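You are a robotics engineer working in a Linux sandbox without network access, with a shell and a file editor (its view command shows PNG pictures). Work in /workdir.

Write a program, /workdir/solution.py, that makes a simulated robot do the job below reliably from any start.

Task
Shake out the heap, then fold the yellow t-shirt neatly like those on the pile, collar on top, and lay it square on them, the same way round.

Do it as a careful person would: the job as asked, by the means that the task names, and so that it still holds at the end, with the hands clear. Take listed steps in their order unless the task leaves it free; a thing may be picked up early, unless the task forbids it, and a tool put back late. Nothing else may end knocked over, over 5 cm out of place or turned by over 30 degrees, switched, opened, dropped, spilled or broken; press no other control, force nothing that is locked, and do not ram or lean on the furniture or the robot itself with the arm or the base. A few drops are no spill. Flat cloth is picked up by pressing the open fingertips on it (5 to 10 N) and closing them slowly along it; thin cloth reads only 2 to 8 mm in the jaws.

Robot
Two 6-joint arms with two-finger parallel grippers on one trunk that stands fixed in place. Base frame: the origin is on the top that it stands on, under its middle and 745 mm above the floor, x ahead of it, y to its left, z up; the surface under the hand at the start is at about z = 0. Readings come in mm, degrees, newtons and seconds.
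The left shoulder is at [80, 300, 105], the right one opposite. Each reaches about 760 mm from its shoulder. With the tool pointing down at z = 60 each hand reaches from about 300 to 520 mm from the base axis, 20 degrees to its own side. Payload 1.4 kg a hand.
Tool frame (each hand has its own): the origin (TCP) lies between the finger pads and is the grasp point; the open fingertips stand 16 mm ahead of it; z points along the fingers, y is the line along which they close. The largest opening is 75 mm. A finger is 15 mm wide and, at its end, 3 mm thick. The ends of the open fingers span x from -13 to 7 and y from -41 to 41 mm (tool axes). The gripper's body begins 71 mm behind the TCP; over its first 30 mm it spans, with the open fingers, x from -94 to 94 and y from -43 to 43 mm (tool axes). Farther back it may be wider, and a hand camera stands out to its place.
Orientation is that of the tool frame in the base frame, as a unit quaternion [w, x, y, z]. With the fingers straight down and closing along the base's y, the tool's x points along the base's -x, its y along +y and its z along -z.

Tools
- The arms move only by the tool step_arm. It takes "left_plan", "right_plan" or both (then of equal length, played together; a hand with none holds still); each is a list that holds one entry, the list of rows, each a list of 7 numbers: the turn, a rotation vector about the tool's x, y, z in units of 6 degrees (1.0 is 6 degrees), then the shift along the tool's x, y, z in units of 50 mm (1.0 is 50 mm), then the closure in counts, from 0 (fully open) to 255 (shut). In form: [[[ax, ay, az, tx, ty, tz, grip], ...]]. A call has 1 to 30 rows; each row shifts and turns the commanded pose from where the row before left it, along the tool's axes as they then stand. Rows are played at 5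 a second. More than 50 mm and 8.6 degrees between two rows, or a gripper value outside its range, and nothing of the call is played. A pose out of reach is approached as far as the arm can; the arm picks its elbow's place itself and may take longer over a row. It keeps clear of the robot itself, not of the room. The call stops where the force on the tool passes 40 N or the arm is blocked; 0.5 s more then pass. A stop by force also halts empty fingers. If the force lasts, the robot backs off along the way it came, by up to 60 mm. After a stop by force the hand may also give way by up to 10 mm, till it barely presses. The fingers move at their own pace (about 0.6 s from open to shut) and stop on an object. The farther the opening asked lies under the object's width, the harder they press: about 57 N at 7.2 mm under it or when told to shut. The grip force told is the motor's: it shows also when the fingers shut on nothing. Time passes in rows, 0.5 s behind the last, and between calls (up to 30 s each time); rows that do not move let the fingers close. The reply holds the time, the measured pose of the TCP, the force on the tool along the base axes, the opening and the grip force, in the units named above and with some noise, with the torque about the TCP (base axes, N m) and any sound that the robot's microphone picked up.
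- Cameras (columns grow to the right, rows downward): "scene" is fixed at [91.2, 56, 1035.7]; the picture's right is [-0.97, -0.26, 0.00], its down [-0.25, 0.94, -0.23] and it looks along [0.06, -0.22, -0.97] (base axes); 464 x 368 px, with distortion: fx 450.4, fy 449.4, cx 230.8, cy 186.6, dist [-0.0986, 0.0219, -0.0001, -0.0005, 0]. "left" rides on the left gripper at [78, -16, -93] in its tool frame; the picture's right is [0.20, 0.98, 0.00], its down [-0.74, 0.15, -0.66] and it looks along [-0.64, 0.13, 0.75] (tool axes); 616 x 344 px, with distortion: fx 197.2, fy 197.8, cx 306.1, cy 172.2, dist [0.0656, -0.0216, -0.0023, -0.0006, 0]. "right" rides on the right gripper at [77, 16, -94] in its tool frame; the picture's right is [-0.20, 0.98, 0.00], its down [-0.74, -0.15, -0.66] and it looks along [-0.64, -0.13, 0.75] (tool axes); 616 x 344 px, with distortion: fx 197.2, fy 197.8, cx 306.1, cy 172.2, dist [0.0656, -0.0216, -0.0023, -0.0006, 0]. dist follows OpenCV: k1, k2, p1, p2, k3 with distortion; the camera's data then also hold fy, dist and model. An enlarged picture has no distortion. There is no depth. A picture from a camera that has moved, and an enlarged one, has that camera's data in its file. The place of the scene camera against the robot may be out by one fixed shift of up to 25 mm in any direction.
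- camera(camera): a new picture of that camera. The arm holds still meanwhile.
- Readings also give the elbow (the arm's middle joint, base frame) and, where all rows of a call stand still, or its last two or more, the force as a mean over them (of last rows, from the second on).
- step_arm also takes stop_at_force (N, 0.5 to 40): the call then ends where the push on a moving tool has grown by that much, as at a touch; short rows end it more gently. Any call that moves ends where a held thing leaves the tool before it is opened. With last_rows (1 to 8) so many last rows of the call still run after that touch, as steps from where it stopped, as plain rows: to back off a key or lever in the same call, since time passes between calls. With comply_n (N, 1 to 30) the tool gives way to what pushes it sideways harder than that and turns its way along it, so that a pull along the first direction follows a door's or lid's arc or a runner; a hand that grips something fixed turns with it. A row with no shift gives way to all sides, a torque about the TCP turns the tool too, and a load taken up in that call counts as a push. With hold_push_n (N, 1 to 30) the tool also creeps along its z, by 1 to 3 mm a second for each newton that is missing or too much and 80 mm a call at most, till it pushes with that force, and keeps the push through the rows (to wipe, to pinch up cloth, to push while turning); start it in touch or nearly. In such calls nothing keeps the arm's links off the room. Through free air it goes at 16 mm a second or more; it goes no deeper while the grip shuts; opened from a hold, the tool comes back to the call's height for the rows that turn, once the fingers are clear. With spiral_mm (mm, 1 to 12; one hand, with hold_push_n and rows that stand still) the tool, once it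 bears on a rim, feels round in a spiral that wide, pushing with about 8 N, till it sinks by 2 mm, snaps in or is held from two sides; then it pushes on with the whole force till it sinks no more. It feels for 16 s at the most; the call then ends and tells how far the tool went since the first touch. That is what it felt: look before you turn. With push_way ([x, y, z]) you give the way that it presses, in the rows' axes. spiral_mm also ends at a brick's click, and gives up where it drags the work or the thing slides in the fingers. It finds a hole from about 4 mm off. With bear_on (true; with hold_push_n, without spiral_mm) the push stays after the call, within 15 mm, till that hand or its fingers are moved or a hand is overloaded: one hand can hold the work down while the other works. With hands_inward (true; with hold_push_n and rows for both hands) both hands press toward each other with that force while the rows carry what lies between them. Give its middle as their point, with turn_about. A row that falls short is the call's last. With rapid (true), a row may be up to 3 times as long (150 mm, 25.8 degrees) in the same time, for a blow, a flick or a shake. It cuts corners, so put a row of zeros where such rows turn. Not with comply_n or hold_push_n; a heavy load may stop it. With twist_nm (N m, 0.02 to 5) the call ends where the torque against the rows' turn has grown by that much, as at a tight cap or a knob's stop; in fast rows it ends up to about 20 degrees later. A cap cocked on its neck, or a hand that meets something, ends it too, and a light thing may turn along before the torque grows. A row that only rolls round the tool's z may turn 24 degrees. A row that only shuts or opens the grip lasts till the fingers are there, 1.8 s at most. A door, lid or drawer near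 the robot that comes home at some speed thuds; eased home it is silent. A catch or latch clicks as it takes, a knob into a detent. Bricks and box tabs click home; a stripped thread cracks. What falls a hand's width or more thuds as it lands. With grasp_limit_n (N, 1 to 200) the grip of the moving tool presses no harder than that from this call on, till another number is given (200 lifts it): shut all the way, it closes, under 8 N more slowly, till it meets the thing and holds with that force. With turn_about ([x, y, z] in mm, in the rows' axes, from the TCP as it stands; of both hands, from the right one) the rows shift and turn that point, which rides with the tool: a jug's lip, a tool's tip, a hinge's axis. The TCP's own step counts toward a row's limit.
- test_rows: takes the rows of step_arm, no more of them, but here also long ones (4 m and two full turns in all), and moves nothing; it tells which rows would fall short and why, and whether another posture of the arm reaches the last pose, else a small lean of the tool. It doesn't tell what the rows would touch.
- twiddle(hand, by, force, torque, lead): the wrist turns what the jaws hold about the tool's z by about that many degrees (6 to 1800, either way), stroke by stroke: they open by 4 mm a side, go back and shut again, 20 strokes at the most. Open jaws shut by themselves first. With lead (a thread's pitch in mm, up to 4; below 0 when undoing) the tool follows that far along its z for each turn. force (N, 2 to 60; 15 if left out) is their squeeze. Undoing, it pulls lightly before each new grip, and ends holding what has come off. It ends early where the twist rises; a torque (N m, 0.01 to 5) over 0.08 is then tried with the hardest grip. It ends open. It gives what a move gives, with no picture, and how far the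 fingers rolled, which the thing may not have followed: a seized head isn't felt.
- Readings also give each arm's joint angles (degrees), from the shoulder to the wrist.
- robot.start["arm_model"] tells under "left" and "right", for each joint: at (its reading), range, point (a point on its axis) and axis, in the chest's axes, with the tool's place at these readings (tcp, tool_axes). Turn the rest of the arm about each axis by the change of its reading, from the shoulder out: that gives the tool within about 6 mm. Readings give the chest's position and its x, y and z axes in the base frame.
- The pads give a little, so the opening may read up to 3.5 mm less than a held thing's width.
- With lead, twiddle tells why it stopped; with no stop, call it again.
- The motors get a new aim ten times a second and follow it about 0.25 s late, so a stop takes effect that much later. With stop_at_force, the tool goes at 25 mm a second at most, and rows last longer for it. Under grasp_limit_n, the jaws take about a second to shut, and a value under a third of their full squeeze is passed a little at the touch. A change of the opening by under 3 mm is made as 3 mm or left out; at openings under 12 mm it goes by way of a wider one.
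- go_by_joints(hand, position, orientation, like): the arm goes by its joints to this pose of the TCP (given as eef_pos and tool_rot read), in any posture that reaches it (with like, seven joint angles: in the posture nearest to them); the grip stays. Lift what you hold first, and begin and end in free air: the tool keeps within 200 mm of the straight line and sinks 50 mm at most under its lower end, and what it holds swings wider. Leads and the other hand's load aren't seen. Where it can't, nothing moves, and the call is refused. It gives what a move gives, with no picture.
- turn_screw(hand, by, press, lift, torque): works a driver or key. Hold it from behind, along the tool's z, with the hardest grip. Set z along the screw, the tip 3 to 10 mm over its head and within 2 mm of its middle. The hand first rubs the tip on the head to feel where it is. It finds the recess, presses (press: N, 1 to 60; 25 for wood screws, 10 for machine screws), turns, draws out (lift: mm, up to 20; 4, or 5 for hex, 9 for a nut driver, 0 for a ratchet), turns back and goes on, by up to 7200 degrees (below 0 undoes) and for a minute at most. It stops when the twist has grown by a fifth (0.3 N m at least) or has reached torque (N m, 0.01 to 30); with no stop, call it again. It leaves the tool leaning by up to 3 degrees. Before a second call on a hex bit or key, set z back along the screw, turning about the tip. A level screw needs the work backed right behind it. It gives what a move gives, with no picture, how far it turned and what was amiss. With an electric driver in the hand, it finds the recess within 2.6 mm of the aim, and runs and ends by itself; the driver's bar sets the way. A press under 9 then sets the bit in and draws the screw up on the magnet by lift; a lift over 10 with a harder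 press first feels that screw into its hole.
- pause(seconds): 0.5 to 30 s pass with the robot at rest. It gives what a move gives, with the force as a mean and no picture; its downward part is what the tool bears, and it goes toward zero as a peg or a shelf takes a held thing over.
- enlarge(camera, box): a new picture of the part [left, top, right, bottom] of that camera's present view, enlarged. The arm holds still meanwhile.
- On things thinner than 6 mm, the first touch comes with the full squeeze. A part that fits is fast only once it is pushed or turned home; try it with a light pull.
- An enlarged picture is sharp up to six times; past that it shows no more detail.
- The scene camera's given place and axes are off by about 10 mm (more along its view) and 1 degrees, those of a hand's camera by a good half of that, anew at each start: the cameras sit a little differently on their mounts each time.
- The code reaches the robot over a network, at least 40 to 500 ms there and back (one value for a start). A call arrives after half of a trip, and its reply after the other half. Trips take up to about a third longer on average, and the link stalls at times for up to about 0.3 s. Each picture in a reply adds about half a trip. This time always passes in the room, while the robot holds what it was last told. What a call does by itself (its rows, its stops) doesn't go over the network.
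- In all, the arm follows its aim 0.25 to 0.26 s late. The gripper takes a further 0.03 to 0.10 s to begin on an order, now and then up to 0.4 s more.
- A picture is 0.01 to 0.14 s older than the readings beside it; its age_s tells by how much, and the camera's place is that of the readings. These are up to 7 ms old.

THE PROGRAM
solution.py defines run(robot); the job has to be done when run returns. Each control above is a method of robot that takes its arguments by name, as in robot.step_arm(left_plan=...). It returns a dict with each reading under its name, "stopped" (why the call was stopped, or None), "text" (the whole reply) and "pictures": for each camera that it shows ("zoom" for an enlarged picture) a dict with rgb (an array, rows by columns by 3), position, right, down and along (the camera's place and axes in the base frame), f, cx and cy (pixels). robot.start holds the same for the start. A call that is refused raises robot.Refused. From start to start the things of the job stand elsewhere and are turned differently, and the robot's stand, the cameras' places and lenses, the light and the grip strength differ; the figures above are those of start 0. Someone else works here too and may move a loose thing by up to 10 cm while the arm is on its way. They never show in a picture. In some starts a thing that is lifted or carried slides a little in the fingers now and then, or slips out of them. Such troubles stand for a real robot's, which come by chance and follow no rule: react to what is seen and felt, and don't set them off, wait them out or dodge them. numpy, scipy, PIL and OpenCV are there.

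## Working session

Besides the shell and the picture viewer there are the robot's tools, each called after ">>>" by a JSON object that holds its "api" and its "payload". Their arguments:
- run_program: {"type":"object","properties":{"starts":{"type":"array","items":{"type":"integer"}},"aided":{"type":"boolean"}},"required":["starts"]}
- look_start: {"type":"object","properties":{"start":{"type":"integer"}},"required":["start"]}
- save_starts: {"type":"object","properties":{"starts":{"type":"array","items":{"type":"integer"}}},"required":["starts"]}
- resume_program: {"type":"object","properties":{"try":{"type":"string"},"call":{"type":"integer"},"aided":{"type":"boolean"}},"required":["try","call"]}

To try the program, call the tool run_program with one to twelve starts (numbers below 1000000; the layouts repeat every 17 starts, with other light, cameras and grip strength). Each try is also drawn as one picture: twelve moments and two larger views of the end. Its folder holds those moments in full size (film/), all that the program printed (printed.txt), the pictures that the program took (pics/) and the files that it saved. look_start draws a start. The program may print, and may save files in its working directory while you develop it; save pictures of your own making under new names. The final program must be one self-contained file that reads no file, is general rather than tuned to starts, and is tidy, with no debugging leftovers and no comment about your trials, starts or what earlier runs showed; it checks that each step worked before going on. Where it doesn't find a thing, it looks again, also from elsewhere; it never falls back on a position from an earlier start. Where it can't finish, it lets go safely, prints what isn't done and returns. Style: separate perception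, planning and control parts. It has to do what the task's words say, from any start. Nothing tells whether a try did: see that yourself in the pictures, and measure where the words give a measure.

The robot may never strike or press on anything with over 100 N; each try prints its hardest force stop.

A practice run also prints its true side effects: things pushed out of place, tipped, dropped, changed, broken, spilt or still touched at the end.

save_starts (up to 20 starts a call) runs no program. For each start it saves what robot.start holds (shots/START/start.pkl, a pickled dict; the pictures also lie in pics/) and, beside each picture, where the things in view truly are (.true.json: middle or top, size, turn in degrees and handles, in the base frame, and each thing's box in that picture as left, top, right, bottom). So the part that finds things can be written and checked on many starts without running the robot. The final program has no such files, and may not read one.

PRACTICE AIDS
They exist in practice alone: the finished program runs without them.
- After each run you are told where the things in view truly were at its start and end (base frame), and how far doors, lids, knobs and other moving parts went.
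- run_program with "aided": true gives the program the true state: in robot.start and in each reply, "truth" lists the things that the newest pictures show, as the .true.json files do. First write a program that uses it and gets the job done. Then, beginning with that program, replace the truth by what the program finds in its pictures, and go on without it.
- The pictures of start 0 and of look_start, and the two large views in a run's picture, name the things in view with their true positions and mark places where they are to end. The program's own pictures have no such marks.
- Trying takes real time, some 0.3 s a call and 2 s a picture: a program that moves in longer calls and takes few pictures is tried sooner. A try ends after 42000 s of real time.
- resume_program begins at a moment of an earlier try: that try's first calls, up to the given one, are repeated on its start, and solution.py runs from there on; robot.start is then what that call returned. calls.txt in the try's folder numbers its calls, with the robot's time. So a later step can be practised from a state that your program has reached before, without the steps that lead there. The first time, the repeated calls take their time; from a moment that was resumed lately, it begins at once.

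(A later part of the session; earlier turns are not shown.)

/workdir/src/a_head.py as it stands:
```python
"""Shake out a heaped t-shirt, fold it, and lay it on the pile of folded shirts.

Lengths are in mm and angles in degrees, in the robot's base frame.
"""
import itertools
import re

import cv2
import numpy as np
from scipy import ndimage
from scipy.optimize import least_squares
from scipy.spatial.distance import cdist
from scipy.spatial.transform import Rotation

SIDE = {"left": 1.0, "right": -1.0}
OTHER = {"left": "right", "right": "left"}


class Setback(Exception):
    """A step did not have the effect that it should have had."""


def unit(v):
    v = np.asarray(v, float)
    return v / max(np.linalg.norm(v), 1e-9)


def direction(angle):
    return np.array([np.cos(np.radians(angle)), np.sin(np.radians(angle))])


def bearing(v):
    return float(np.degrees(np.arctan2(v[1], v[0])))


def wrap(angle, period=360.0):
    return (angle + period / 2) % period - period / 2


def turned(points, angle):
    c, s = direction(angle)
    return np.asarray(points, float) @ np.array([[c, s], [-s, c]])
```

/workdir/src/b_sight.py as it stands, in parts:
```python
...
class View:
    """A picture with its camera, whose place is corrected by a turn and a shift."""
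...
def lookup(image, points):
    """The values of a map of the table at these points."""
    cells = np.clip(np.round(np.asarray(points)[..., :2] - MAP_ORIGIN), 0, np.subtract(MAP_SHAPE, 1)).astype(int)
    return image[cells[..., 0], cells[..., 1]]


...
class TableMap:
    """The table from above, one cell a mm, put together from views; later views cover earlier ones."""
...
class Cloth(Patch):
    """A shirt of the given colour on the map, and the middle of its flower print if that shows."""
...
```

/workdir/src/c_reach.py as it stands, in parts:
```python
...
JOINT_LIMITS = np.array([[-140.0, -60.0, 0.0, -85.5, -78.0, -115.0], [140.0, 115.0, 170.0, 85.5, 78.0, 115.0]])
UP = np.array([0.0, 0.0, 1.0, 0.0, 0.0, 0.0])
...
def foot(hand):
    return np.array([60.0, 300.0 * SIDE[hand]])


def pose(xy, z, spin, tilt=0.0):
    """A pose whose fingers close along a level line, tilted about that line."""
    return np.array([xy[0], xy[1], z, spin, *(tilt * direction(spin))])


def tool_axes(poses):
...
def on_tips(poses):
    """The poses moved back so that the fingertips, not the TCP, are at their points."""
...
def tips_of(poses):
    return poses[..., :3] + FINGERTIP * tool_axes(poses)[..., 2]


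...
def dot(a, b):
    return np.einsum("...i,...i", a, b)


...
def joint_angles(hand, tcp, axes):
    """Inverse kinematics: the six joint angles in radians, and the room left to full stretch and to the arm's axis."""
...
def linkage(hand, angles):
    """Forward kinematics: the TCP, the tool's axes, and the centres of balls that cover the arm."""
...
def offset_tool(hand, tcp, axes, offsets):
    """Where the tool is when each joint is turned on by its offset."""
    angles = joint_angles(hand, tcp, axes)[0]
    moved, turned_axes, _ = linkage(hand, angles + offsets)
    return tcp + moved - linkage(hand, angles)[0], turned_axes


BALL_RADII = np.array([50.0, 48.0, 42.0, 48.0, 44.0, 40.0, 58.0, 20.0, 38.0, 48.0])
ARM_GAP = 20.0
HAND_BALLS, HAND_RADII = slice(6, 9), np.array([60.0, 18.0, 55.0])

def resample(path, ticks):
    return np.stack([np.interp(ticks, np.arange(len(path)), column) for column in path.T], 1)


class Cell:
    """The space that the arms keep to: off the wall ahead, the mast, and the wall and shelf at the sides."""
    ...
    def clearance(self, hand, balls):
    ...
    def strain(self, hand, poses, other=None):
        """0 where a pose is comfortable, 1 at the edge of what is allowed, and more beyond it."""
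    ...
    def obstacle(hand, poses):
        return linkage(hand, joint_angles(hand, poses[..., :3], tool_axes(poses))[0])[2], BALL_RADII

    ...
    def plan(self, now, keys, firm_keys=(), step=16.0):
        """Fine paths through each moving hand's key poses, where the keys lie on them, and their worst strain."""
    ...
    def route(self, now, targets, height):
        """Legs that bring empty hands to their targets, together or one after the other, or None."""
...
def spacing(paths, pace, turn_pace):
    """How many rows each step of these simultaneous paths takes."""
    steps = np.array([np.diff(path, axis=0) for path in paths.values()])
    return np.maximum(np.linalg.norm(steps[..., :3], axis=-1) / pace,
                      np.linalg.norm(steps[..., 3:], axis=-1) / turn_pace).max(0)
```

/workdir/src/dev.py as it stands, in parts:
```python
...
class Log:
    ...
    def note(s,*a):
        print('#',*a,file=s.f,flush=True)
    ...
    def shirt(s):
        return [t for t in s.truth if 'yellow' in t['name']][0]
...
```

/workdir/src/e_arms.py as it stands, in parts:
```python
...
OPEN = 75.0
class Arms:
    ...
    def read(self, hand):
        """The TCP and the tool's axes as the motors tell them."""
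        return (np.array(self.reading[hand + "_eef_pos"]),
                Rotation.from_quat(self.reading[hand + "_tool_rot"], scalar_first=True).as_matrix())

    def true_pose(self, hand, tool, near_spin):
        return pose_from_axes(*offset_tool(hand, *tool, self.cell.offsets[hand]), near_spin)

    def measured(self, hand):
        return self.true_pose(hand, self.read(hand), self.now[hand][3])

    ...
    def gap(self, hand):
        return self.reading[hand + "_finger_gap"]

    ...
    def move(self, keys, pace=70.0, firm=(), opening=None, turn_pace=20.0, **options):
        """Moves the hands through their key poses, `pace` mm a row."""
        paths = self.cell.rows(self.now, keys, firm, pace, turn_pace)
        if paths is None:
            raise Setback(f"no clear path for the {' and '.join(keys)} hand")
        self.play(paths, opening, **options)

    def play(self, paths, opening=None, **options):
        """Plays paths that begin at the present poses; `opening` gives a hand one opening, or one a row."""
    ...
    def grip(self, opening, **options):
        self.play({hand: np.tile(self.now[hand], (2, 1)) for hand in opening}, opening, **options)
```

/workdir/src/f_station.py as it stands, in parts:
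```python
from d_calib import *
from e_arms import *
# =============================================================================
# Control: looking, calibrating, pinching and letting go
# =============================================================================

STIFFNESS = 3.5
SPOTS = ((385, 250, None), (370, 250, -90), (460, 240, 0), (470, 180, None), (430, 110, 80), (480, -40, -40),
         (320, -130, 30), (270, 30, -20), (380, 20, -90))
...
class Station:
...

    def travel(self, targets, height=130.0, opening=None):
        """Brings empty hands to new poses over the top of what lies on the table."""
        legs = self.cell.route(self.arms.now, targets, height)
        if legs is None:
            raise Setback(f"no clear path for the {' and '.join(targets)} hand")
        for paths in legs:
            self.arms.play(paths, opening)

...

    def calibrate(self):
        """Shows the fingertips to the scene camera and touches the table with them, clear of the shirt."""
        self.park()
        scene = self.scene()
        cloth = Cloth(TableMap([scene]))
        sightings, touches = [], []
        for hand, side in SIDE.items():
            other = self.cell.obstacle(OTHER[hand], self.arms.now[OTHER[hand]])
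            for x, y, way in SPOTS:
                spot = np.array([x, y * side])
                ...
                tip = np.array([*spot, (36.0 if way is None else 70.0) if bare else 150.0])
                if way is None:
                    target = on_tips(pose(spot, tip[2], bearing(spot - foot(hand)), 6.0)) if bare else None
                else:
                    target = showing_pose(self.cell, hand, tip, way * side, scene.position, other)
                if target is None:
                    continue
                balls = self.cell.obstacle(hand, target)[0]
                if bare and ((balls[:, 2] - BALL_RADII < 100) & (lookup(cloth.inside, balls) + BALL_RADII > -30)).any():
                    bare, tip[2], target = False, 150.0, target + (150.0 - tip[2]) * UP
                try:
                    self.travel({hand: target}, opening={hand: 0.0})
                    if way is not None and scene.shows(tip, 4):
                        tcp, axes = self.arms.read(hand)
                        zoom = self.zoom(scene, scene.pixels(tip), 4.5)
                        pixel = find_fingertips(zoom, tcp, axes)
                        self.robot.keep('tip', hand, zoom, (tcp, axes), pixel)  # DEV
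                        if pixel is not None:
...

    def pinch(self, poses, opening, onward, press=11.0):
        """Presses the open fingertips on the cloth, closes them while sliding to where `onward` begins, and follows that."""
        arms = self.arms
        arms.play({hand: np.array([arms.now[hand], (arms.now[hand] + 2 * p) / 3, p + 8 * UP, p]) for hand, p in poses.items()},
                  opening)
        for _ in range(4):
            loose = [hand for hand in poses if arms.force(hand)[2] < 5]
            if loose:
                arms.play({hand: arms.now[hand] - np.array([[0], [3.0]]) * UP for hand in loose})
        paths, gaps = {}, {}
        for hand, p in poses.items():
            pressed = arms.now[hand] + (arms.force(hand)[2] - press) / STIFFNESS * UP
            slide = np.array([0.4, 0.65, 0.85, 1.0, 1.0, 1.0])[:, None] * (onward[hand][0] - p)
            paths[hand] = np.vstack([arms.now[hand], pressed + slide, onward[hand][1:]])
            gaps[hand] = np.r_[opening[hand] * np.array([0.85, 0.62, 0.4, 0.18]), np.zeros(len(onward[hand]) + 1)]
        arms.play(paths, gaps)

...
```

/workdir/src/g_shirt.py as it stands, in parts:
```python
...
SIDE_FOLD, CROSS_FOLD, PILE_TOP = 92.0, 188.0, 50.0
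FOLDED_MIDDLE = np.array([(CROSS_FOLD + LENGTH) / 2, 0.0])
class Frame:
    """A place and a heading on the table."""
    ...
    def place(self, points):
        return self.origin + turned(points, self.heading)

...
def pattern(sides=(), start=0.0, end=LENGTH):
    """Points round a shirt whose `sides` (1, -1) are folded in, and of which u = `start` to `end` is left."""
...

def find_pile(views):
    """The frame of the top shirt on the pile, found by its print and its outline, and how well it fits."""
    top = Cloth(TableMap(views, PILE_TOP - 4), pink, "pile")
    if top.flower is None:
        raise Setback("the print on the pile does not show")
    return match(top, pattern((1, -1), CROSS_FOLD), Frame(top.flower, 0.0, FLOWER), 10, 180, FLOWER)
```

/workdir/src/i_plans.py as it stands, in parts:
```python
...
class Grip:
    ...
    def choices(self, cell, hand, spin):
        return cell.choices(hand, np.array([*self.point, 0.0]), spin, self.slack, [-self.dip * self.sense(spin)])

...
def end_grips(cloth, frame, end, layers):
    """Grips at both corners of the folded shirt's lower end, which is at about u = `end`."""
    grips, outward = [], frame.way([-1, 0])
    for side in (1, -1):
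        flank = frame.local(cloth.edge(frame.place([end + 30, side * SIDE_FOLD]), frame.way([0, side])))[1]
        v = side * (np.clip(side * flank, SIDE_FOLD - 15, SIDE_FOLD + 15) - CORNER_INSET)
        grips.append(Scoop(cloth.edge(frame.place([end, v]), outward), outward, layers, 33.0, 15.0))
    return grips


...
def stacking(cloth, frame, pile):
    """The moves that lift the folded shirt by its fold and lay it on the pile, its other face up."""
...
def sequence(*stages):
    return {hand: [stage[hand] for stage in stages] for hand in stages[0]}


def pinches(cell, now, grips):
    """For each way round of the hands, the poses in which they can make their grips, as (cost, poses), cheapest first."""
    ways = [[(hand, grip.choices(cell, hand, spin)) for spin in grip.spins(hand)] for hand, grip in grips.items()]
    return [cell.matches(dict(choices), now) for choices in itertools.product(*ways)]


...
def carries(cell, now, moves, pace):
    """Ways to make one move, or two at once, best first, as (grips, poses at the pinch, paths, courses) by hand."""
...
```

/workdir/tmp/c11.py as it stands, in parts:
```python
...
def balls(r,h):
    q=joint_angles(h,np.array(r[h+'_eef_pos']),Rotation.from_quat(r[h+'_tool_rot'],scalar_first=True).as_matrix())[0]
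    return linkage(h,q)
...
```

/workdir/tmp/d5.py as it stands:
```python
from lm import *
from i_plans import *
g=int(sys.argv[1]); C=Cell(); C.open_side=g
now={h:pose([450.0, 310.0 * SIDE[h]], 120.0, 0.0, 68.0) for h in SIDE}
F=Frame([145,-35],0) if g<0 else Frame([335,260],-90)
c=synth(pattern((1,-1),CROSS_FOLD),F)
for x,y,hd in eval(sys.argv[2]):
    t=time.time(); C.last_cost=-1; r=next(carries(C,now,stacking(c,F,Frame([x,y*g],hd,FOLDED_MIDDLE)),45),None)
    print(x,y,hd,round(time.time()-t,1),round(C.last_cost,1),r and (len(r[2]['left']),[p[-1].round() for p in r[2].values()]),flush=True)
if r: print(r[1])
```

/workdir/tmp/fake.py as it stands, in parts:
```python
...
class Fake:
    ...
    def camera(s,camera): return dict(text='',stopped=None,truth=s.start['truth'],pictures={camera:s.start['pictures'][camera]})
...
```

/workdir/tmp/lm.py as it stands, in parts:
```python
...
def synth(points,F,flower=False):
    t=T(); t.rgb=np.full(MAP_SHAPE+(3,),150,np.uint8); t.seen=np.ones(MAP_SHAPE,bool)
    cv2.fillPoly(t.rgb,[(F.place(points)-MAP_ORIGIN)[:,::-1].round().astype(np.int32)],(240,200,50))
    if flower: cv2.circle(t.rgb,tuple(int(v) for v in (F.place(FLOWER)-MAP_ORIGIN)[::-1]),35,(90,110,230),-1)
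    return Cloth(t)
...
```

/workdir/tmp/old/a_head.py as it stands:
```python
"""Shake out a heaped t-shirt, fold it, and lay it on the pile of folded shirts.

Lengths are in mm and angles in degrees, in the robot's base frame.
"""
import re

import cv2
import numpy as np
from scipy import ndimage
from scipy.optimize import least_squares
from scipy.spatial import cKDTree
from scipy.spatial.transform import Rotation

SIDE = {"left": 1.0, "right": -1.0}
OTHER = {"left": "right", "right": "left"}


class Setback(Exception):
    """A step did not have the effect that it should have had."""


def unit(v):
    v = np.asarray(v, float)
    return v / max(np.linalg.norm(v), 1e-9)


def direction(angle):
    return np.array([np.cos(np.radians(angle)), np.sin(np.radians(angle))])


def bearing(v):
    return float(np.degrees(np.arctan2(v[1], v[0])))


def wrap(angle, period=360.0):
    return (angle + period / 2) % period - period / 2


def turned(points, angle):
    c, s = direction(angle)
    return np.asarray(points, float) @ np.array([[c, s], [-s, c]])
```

```bash
cd /workdir/tmp && cat >> lm.py <<'E'
def explain(C,now,paths,every=2):
    from c_reach import joint_angles,tool_axes,linkage,BALL_RADII,JOINT_LIMITS
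    n=len(next(iter(paths.values())))
    for k in range(0,n,every):
        o=''; B={}; bad=False
        for h in SIDE:
            p=paths[h][k] if h in paths else now[h]; a,room=joint_angles(h,p[:3],tool_axes(p)); B[h]=linkage(h,a)[2]; d=np.degrees(a); m=np.minimum(d-JOINT_LIMITS[0],JOINT_LIMITS[1]-d)
            cl=C.clearance(h,B[h]); bad|=min(m.min(),room,cl)<0
            o+=f" {p.round().astype(int).tolist()} j{m.argmin()+1}:{m.min():.0f} rm{room:.0f} cl{cl:.0f} |"
        G=np.linalg.norm(B['left'][:,None]-B['right'],axis=-1)-BALL_RADII[:,None]-BALL_RADII
        if bad or G.min()<20 or k==0 or k>=n-every: print(k,o,round(G.min()),[int(v) for v in np.unravel_index(G.argmin(),G.shape)])
E
cat > d6.py <<'E'
from lm import *
from i_plans import *
g=1; C=Cell(); C.open_side=g
now={h:pose([450.0, 310.0 * SIDE[h]], 120.0, 0.0, 68.0) for h in SIDE}
F=Frame([335,260],-90); c=synth(pattern((1,-1),CROSS_FOLD),F)
def rows(now,keys,firm,*a):
    p,m,s=C.plan(now,keys,firm); print('strain',s); explain(C,now,p,3)
C.rows=rows
next(carries(C,now,stacking(c,F,Frame([400,250],10,FOLDED_MIDDLE)),45),None)
E
python d6.py
```

```text
strain 1.5460962708084423
0  [252, 42, 15, 0, 48, -10] j3:27 rm45 cl8 | [405, 43, 16, 165, 5, -11] j6:4 rm11 cl28 | 30 [6, 6]
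3  [252, 34, 50, 0, 62, -9] j5:24 rm45 cl15 | [405, 35, 51, 165, 18, 26] j6:-1 rm76 cl21 | 27 [8, 6]
72  [314, 313, 88, -80, 24, -21] j6:31 rm31 cl99 | [339, 161, 88, 85, 22, 29] j4:49 rm29 cl58 | 43 [6, 6]
```

```bash
cd /workdir/tmp && sed -i 's/outward), outward, layers, 33.0, 15.0))/outward), outward, layers))/' ../src/i_plans.py && (python d5.py 1 "[(x,y,h) for x in (360,400) for y in (270,) for h in (-30,-15,0,15)]" > o1.txt & python d5.py 1 "[(x,y,h) for x in (360,400) for y in (235,) for h in (-15,0,15,30)]" > o2.txt; wait); cat o1.txt o2.txt
```

```text
360 270 -30 1.8 10.3 (34, [array([246., 241.,  79.,  43.,  35.,  33.]), array([ 325.,  372.,   80., -102.,    0.,    0.])])
360 270 -15 0.6 8.9 (34, [array([257., 212.,  79.,  58.,  25.,  41.]), array([295., 362.,  80., -93.,  20.,  -9.])])
360 270 0 0.6 7.8 (34, [array([271., 191.,  79.,  73.,  31.,  33.]), array([273., 347.,  80., -84.,  22., -22.])])
360 270 15 0.6 7.5 (35, [array([295., 172.,  80.,  88.,  21.,  31.]), array([256., 324.,  80., -69.,  30., -23.])])
400 270 -30 1.8 10.2 (35, [array([285., 240.,  78.,  43.,  41.,  38.]), array([ 365.,  370.,   81., -108.,    3.,    8.])])
400 270 -15 0.6 8.4 (34, [array([298., 214.,  80.,  58.,  21.,  34.]), array([335., 364.,  80., -93.,  19., -17.])])
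400 270 0 0.6 7.8 (34, [array([311., 191.,  79.,  73.,  31.,  33.]), array([313., 347.,  80., -84.,  22., -22.])])
400 270 15 0.6 7.5 (35, [array([335., 172.,  80.,  88.,  21.,  31.]), array([296., 324.,  80., -69.,  30., -23.])])
{'left': array([252.2,  42.4,  14.6,   0. ,  48. ,  -9.6]), 'right': array([404.6,  43.2,  16.4, 163.3,   4.9, -11.5])}
360 235 -15 0.6 8.0 (33, [array([258., 179.,  80.,  58.,  21.,  34.]), array([295., 330.,  80., -99.,  17., -19.])])
360 235 0 0.6 7.6 (34, [array([277., 156.,  80.,  73.,   9.,  31.]), array([273., 312.,  80., -84.,  22., -22.])])
360 235 15 0.7 7.4 (34, [array([300., 137.,  80.,  88.,   1.,  32.]), array([256., 287.,  80., -69.,  27., -15.])])
360 235 30 1.8 7.3 (34, [array([326., 125.,  80.,  98.,  -4.,  32.]), array([247., 259.,  80., -60.,  29., -11.])])
400 235 -15 0.6 8.0 (33, [array([298., 179.,  80.,  58.,  21.,  34.]), array([335., 330.,  80., -99.,  17., -19.])])
400 235 0 0.6 7.6 (34, [array([317., 156.,  80.,  73.,   9.,  31.]), array([313., 312.,  80., -84.,  22., -22.])])
400 235 15 1.8 7.4 (34, [array([339., 137.,  80.,  83.,   4.,  32.]), array([296., 287.,  80., -69.,  27., -15.])])
400 235 30 0.7 7.4 (35, [array([362., 124.,  80., 103.,  12.,  36.]), array([291., 262.,  81., -60.,  12., -21.])])
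{'left': array([252.2,  42.4,  14.6,   0. ,  48. ,  -9.6]), 'right': array([404.6,  43.2,  16.4, 163.3,   4.9, -11.5])}
```

```bash
cd /workdir && cat >> src/i_plans.py <<'E'


# =============================================================================
# Planning: holding the shirt up and laying it out
# =============================================================================

HANG_HEIGHT = 455.0


def holding(hand, xy, z, spin, under_shelf):
    """A pose for holding cloth: the higher and farther out it is, the more the tool leans."""
    heading, radius = bearing(xy - foot(hand)), np.linalg.norm(xy - foot(hand))
    lean = max(np.interp(z, [0, 140, 330, 460], [16, 45, 85, 100]), np.interp(radius, [450, 650], [0, 48]))
    if under_shelf:
        heading = np.interp(z, [200, 400], [heading, SIDE[hand] * np.interp(xy[1] * SIDE[hand], [-50, 120], [-15, 20])])
    roll = np.interp(z, [100, 350], [100, 70])
    return on_tips([*xy, z, heading + np.clip(spin - heading, -roll, roll), *(lean * direction(heading))])


class Hang:
    """Both hands holding the cloth, their fingertips `span` apart."""

    def __init__(self, cell, span, spins):
        self.cell, self.span, self.spins = cell, span, spins

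    def pair(self, middle, z, turn=0.0):
        return {hand: holding(hand, middle + side * self.span / 2 * direction(90 + turn), z, self.spins[hand] + turn,
                              side != self.cell.open_side) for hand, side in SIDE.items()}

    def aside(self, widest=0.0):
        """The y of the hands' middle that keeps them from under the shelf."""
        return self.cell.open_side * max(widest / 2 - 118, self.span / 2 - 110)

    def aloft(self, x, z, widest=0.0):
        return self.pair([x, self.aside(widest)], z)

    def laying(self, now, length, near, shakes, pace):
        """Paths that shake cloth hanging `length` from the hands, and lay it out by drawing the hands back to `near`."""
        first = [self.aloft(575, z) for z in (max(length, 370), 460) * shakes] + [self.aloft(620, max(length + 35, 400))]
        for x, y in near + np.array([[0, 0], [15, 0], [15, -15], [30, -15], [50, -25], [80, -35]]) * [1, self.cell.open_side]:
            course = [(620, length + 14), (570, length - 18), (min(x + 200, 490), 158), (x + 55, 42), (x, 6)]
            stages = [self.aloft(ahead, z) if z > 295 else self.pair([ahead, y], z) for ahead, z in course]
            paths = self.cell.rows(now, sequence(*first, *stages), (), [120] * 2 * shakes + [25, 40, 35] + [pace] * 3, 24)
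            if paths:
                return paths
        raise Setback("no way to lay the shirt down")


def lifts(cell, now, grips, slack, widest):
    """Ways to hold the cloth up by two grips, best first, as (grips, poses at the pinch, paths, hang)."""
    between = grips["left"].point - grips["right"].point
    middle, turn = grips["left"].point - between / 2, wrap(90 - bearing(between))
    options = []
    for found in pinches(cell, now, grips):
        ranked = []
        for cost, closed in found:
            spins = {hand: np.clip(closed[hand][3] + turn, -35 * side - 85, -35 * side + 85) for hand, side in SIDE.items()}
            ranked.append((cost + sum(((spins[hand] - closed[hand][3] - turn) / 60)**2 for hand in SIDE), closed, spins))
        options += sorted(ranked, key=lambda option: option[0])[:25:8]
    for _, closed, spins in sorted(options, key=lambda option: option[0])[:8]:
        hang = Hang(cell, max(np.linalg.norm(between) - slack, 180), spins)
        raised = {hand: p + 55 * UP for hand, p in closed.items()}
        for x, z in ((480, 255), (410, 145)):
            places = np.linspace([*middle, 55, -turn], [x, middle[1] / 2, z, -turn / 3], 2 + int(abs(turn) / 40))[1:]
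            stages = [hang.pair(place[:2], *place[2:]) for place in places]
            paths = cell.rows(closed, sequence(raised, *stages, hang.aloft(535, 330), hang.aloft(565, HANG_HEIGHT, widest)),
                              (), 85, 22)
            if paths:
                yield grips, closed, paths, hang


# =============================================================================
# Planning: looking at the pile and sliding it
# =============================================================================

PILE_RADIUS = 150.0


def viewing_poses(cell, hand, point):
    """Poses in which the hand's camera looks down on a point of the pile, best first."""
    heading, radius = bearing(point - foot(hand)), np.linalg.norm(point - foot(hand))
    grid = np.reshape(np.meshgrid(radius + np.arange(-140, 61, 20), range(170, 291, 20), range(-30, 31, 10)), (3, -1)).T
    poses = np.array([pose(foot(hand) + r * direction(heading), z, heading, tilt) for r, z, tilt in grid])
    sight = [*point, PILE_TOP] - cell.obstacle(hand, poses)[0][:, CAMERA_BALL]
    distance = np.linalg.norm(sight, axis=1)
    off_axis = np.degrees(np.arcsin(dot(sight, -tool_axes(poses)[..., 0]) / distance))
    cost = ((off_axis - 27) / 12)**2 + 6 * (1 + sight[:, 2] / distance) - distance / 100
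    fine = cell.strain(hand, poses) < 0.3
    return poses[fine][np.argsort(cost[fine])][:30:5]


def sliding(cell, hand, start, goal, z):
    """Poses that press on the pile's middle and take it from one frame to another, round the front of the arm's foot."""
    first, last = start.place(FOLDED_MIDDLE), goal.place(FOLDED_MIDDLE)
    outer = max(first, last, key=lambda point: abs(point[1]))
    corner = [np.clip(290.0, outer[0], max(first[0], last[0])), outer[1]]
    travel = np.r_[0, np.cumsum(np.linalg.norm(np.diff([first, corner, last], axis=0), axis=1) + 1e-6)]
    shares = np.linspace(0, 1, 2 + int(travel[-1] / 45))
    points = resample(np.array([first, corner, last]), np.interp(shares * travel[-1], travel, range(3)))
    turn, options = wrap(goal.heading - start.heading), []
    for spin in bearing(points.mean(0) - foot(hand)) + np.arange(-60, 61, 30):
        found = [cell.choices(hand, np.array([*point, z]), spin + (share - 0.5) * turn, 0) for point, share in zip(points, shares)]
        if all(len(poses) for poses, _ in found):
            options.append((sum(costs[0] for _, costs in found), np.array([poses[0] for poses, _ in found])))
    if not options:
        raise Setback("no way to slide the pile")
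    keys = min(options, key=lambda option: option[0])[1]
    rows = np.r_[0, np.cumsum(spacing({hand: keys}, 22.0, 6.0) + 1e-6)]
    return resample(keys, np.interp(np.linspace(0, rows[-1], 2 + int(rows[-1])), rows, range(len(keys))))
E
python - <<'E'
s=open('src/c_reach.py').read()
s=s.replace("HAND_BALLS, HAND_RADII = slice(6, 9), np.array([60.0, 18.0, 55.0])","HAND_BALLS, HAND_RADII, CAMERA_BALL = slice(6, 9), np.array([60.0, 18.0, 55.0]), 7")
open('src/c_reach.py','w').write(s)

s=open('src/e_arms.py').read()
s+='''
    def settle(self, hand):
        """Sets the robot's aim to the pose kept here, from which it has crept while pushing."""
        tcp, axes = self.aim[hand]
        try:
            self.reading = self.robot.go_by_joints(
                hand=hand, position=tcp.tolist(), orientation=Rotation.from_matrix(axes).as_quat(scalar_first=True).tolist(),
                like=self.reading[hand + "_joint angles"])
        except self.robot.Refused as refusal:
            self.robot.note('refused', refusal)  # DEV
            self.aim[hand] = (self.read(hand)[0], axes)
            self.now[hand] = self.true_pose(hand, self.aim[hand], self.now[hand][3])
'''
open('src/e_arms.py','w').write(s)

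s=open('src/f_station.py').read()
s=s[:s.index('    def pinch(')].rstrip()+'\n'
s=s.replace("from e_arms import *\n","from e_arms import *\nfrom i_plans import *\n").replace("STIFFNESS = 3.5\n","").replace("# Control: looking, calibrating, pinching and letting go","# Control: looking and calibrating")
s=s.replace('''    def travel(self''','''    def hand_view(self, hand):
        tcp, axes = self.arms.read(hand)
        true_tcp, true_axes = offset_tool(hand, tcp, axes, self.cell.offsets[hand])
        turn = true_axes @ axes.T
        return View(self.robot.camera(camera=hand)["pictures"][hand], turn, true_tcp - turn @ tcp)

    def spot_pile(self):
        """Glances to both sides with the hand cameras; gives about where the pile is."""
        for spin in (85, 45, 105, 0):
            self.travel({hand: pose([360, 270 * side], 115, spin * side, 8) for hand, side in SIDE.items()}, 115,
                        dict.fromkeys(SIDE, OPEN))
            found = [pink_patch(self.hand_view(hand)) for hand in SIDE]
            self.robot.note('spotted', found)  # DEV
            area, centre = max(found, key=lambda patch: patch[0])
            if area > 12000:
                return centre
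        raise Setback("the pile is nowhere to be seen")

    def travel(self''')
s=s.replace("def calibrate(self):","def calibrate(self, pile):").replace("clear of the shirt.","clear of shirt and pile.")
s=s.replace('''                if bare and ((balls[:, 2] - BALL_RADII < 100) & (lookup(cloth.inside, balls) + BALL_RADII > -30)).any():
''','''                over = np.maximum(lookup(cloth.inside, balls) + 30, PILE_RADIUS - np.linalg.norm(balls[:, :2] - pile, axis=1))
                if bare and ((balls[:, 2] - BALL_RADII < 100) & (over + BALL_RADII > 0))[:-1].any():
''')
open('src/f_station.py','w').write(s)

s=open('src/g_shirt.py').read()
s=s.replace('''def find_pile(''','''def pink_patch(view):
    """The area and the middle of the pink patch at the pile's height."""
    try:
        top = Cloth(TableMap([view], PILE_TOP - 4), pink, "pile")
    except Setback:
        return 0.0, None
    return top.area, top.centre


def find_pile(''')
open('src/g_shirt.py','w').write(s)
E
cat > src/h_moves.py <<'E'
from f_station import *
# =============================================================================
# Control: handling the cloth and the pile
# =============================================================================

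EMPTY_GAP = 0.4
PILE_PRESS = 20.0


def stiffness(hand, point):
    """How many newtons the fingertips press for each mm that they are aimed below the table."""
    return np.interp(np.linalg.norm(point[:2] - foot(hand)), [170, 260, 350, 450, 560], [4.5, 2.8, 2.4, 1.8, 1.0])


class Handler:
    """Pinches cloth, and hangs, lays and carries it; slides the pile."""

    def __init__(self, station):
        self.station, self.arms, self.cell = station, station.arms, station.cell

    def empty(self, hands):
        return [hand for hand in hands if self.arms.gap(hand) < EMPTY_GAP]

    def press(self, poses, force, opening):
        """Sets the open fingertips down at these poses, pressing with about that force."""
        arms = self.arms
        arms.play({hand: np.array([arms.now[hand], (arms.now[hand] + p) / 2, p + 10 * UP, p - force / stiffness(hand, p) * UP])
                   for hand, p in poses.items()}, opening)
        amiss = {hand: force - arms.force(hand)[2] for hand in poses}
        further = {hand: arms.now[hand] - np.array([[0], [min(0.7 * lack / stiffness(hand, poses[hand]), 8)]]) * UP
                   for hand, lack in amiss.items() if not -10 < lack < 5}
        if further:
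            arms.play(further)

    def pinch(self, grips, closed):
        """Closes the fingers along the table; a hand that stays empty tries again, harder and farther in."""
        arms, hands = self.arms, list(grips)
        for force, inward in ((12, 0), (16, 6), (19, 13)):
            opening = {hand: grips[hand].opening + inward for hand in hands}
            landing = {hand: grips[hand].landing(closed[hand]) - np.r_[inward * grips[hand].outward, np.zeros(4)] for hand in hands}
            if inward:
                arms.play({hand: np.array([arms.now[hand], closed[hand] + 20 * UP, p + 35 * UP]) for hand, p in landing.items()})
                arms.grip(opening)
            self.press(landing, force, opening)
            sweep = np.array([0, 0.4, 0.65, 0.85, 0.97, 0.99, 1.0])[:, None]
            arms.play({hand: arms.now[hand] + sweep * (closed[hand] - grips[hand].landing(closed[hand]) - 0.5 * UP) for hand in hands},
                      {hand: opening[hand] * np.array([0.85, 0.62, 0.4, 0.18, 0, 0]) for hand in hands})
            self.station.robot.note('pinched', {h: tips_of(arms.measured(h)) - np.r_[grips[h].point, 0] for h in hands})  # DEV
            hands = self.empty(hands)
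            if not hands:
                return
        raise Setback("the fingers did not catch the cloth")

    def take(self, ways):
        """Makes the pinch of the first of these ways that the hands can get to, and gives that way."""
        for way in ways:
            grips, closed = way[:2]
            landing = {hand: grips[hand].landing(closed[hand]) for hand in grips}
            for rise in (60, 40):
                up = self.cell.rows({**self.arms.now, **landing}, {hand: [p + rise * UP] for hand, p in landing.items()}, (), 80, 20)
                legs = up and self.cell.route(self.arms.now, {hand: up[hand][-1] for hand in grips}, 135)
                if legs:
                    self.station.robot.note('take', closed, {h: p[-1] for h, p in way[2].items()})  # DEV
                    for paths in legs:
                        self.arms.play(paths, {hand: grip.opening for hand, grip in grips.items()})
                    self.pinch(grips, closed)
                    return way
        raise NoWay("the hands cannot get to the cloth")

    def follow(self, paths):
        self.arms.play(paths)
        if self.empty(paths):
            raise Setback("the cloth slipped from the fingers")

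    def let_go(self, ways, opening=26.0):
        """Opens the fingers a little, and strokes the pinched cloth flat by drawing them off the given ways."""
        arms = self.arms
        arms.grip(dict.fromkeys(ways, opening))
        for length in (42, 28, 14, 0):
            keys = {hand: arms.now[hand] + np.r_[length * way, np.zeros(4)] + np.array([[3], [45]]) * UP for hand, way in ways.items()}
            paths = self.cell.rows(arms.now, keys, (), 22.0, 20.0)
            if paths:
                return arms.play(paths)
        arms.play({hand: arms.now[hand] + np.array([[0], [12], [25]]) * UP for hand in ways})

    def carry(self, moves, pace=40.0):
        """Makes one move, or two at once."""
        _, _, paths, courses = self.take(carries(self.cell, self.arms.now, moves, pace))
        self.follow(paths)
        self.let_go({hand: unit(course[-1, :2] - course[-2, :2]) for hand, course in courses.items()})

    def stretch(self, hang, widest):
        """Draws the raised hands apart until the cloth is taut."""
        hang.span = widest
        self.arms.move(sequence(hang.aloft(565, HANG_HEIGHT)), pace=10, stop_at_force=7)
        left, right = (tips_of(self.arms.measured(hand)) for hand in SIDE)
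        hang.span = np.linalg.norm(left - right) - 12

    def shake_out(self, grips, length, near, shakes, stroke, widest=0.0):
        """Holds the cloth up by two grips, shakes it and lays it out; with `widest`, it is first drawn taut."""
        _, _, paths, hang = self.take(lifts(self.cell, self.arms.now, grips, 15 if widest else -16, widest))
        self.follow(paths)
        if widest:
            self.stretch(hang, widest)
        self.station.robot.note('span', hang.span)  # DEV
        self.follow(hang.laying(self.arms.now, length, np.array(near), shakes, 70 if widest else 55))
        self.let_go({hand: direction(stroke * side) for hand, side in SIDE.items()})

    def slide(self, hand, path):
        """Presses the open fingers on the pile and takes it along the path, making up for the arm's give."""
        arms = self.arms
        self.station.travel({hand: path[0] + 60 * UP}, 190, {hand: OPEN})
        arms.play({hand: np.linspace(arms.now[hand], path[0], 4)})
        arms.play({hand: np.vstack([np.tile(path[0], (7, 1)), path])}, hold_push_n=PILE_PRESS)
        for _ in range(2):
            lag = path[-1, :2] - arms.measured(hand)[:2]
            if np.linalg.norm(lag) > 10:
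                self.push_by(hand, lag)
        self.push_by(hand, arms.measured(hand)[:2] - arms.now[hand][:2])
        arms.play({hand: arms.now[hand] + np.array([[0], [15], [40], [65]]) * UP})
        self.station.robot.note('crept', arms.read(hand)[0] - arms.aim[hand][0])  # DEV
        arms.settle(hand)
        self.station.robot.note('settled', arms.read(hand)[0] - arms.aim[hand][0])  # DEV

    def push_by(self, hand, shift):
        shares = np.linspace(0, 1, 2 + int(np.linalg.norm(shift) / 15))[:, None]
        self.arms.play({hand: self.arms.now[hand] + shares * np.r_[shift, np.zeros(4)]}, hold_push_n=PILE_PRESS)
E
python - <<'E'
s=open('/workdir/src/a_head.py').read()
s=s.replace('''def unit(v)''','''class NoWay(Setback):
    """A step was not begun, because the arms cannot make it."""


def unit(v)''',1)
open('/workdir/src/a_head.py','w').write(s)
E
```

```text
(no output)
```

```bash
cd /workdir && wc -l src/*.py && grep -n "^def \|^class \|    def " src/i_plans.py src/h_moves.py src/f_station.py src/e_arms.py | cut -c1-130 && grep -c "class NoWay" src/a_head.py && cd src && python -c "import h_moves"
```

```text
   46 src/a_head.py
  155 src/b_sight.py
  309 src/c_reach.py
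   41 src/ctl0.py
   71 src/d_calib.py
   51 src/dev.py
  111 src/e_arms.py
  140 src/f_station.py
   78 src/g_shirt.py
  127 src/h_moves.py
  258 src/i_plans.py
   30 src/kin.py
   38 src/x_ops.py
 1455 total
src/i_plans.py:12:class Grip:
src/i_plans.py:16:    def __init__(self, point, outward, opening=42.0, slack=40.0):
src/i_plans.py:19:    def spins(self, hand):
src/i_plans.py:23:    def sense(self, spin):
src/i_plans.py:26:    def choices(self, cell, hand, spin):
src/i_plans.py:29:    def landing(self, closed):
src/i_plans.py:35:class Scoop(Grip):
src/i_plans.py:38:    def __init__(self, edge, outward, layers=2, depth=33.0, slack=25.0):
src/i_plans.py:43:def tip_grip(tip):
src/i_plans.py:48:def hem_grips(cloth, frame):
src/i_plans.py:57:def fold_over(grip, target, z):
src/i_plans.py:64:def side_fold(cloth, frame, side):
src/i_plans.py:80:def end_grips(cloth, frame, end, layers):
src/i_plans.py:90:def cross_fold(cloth, frame):
src/i_plans.py:98:def stacking(cloth, frame, pile):
src/i_plans.py:112:def sequence(*stages):
src/i_plans.py:116:def pinches(cell, now, grips):
src/i_plans.py:122:def along_course(closed, end, course):
src/i_plans.py:131:def carries(cell, now, moves, pace):
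src/i_plans.py:159:def holding(hand, xy, z, spin, under_shelf):
src/i_plans.py:169:class Hang:
src/i_plans.py:172:    def __init__(self, cell, span, spins):
src/i_plans.py:175:    def pair(self, middle, z, turn=0.0):
src/i_plans.py:179:    def aside(self, widest=0.0):
src/i_plans.py:183:    def aloft(self, x, z, widest=0.0):
src/i_plans.py:186:    def laying(self, now, length, near, shakes, pace):
src/i_plans.py:198:def lifts(cell, now, grips, slack, widest):
src/i_plans.py:228:def viewing_poses(cell, hand, point):
src/i_plans.py:241:def sliding(cell, hand, start, goal, z):
src/h_moves.py:10:def stiffness(hand, point):
src/h_moves.py:15:class Handler:
src/h_moves.py:18:    def __init__(self, station):
src/h_moves.py:21:    def empty(self, hands):
src/h_moves.py:24:    def press(self, poses, force, opening):
src/h_moves.py:35:    def pinch(self, grips, closed):
src/h_moves.py:54:    def take(self, ways):
src/h_moves.py:70:    def follow(self, paths):
src/h_moves.py:75:    def let_go(self, ways, opening=26.0):
src/h_moves.py:86:    def carry(self, moves, pace=40.0):
src/h_moves.py:92:    def stretch(self, hang, widest):
src/h_moves.py:99:    def shake_out(self, grips, length, near, shakes, stroke, widest=0.0):
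src/h_moves.py:109:    def slide(self, hand, path):
src/h_moves.py:125:    def push_by(self, hand, shift):
src/f_station.py:12:def park_pose(hand):
src/f_station.py:16:def showing_pose(cell, hand, tip, lean_bearing, camera, other):
src/f_station.py:31:class Station:
src/f_station.py:34:    def __init__(self, robot):
src/f_station.py:40:    def scene(self):
src/f_station.py:43:    def zoom(self, scene, middle, scale):
src/f_station.py:49:    def look(self, scale=3.2):
src/f_station.py:58:    def hand_view(self, hand):
src/f_station.py:64:    def spot_pile(self):
src/f_station.py:76:    def travel(self, targets, height=130.0, opening=None):
src/f_station.py:84:    def park(self, hands=tuple(SIDE)):
src/f_station.py:89:    def touch_table(self, hand):
src/f_station.py:99:    def calibrate(self, pile):
src/e_arms.py:9:class Arms:
src/e_arms.py:12:    def __init__(self, robot):
src/e_arms.py:20:    def read(self, hand):
src/e_arms.py:25:    def true_pose(self, hand, tool, near_spin):
src/e_arms.py:28:    def measured(self, hand):
src/e_arms.py:31:    def set_offsets(self, offsets):
src/e_arms.py:35:    def gap(self, hand):
src/e_arms.py:38:    def force(self, hand):
src/e_arms.py:41:    def move(self, keys, pace=70.0, firm=(), opening=None, turn_pace=20.0, **options):
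src/e_arms.py:48:    def play(self, paths, opening=None, **options):
src/e_arms.py:64:    def send(self, paths, gaps, options):
src/e_arms.py:98:    def grip(self, opening, **options):
src/e_arms.py:101:    def settle(self, hand):
1
```

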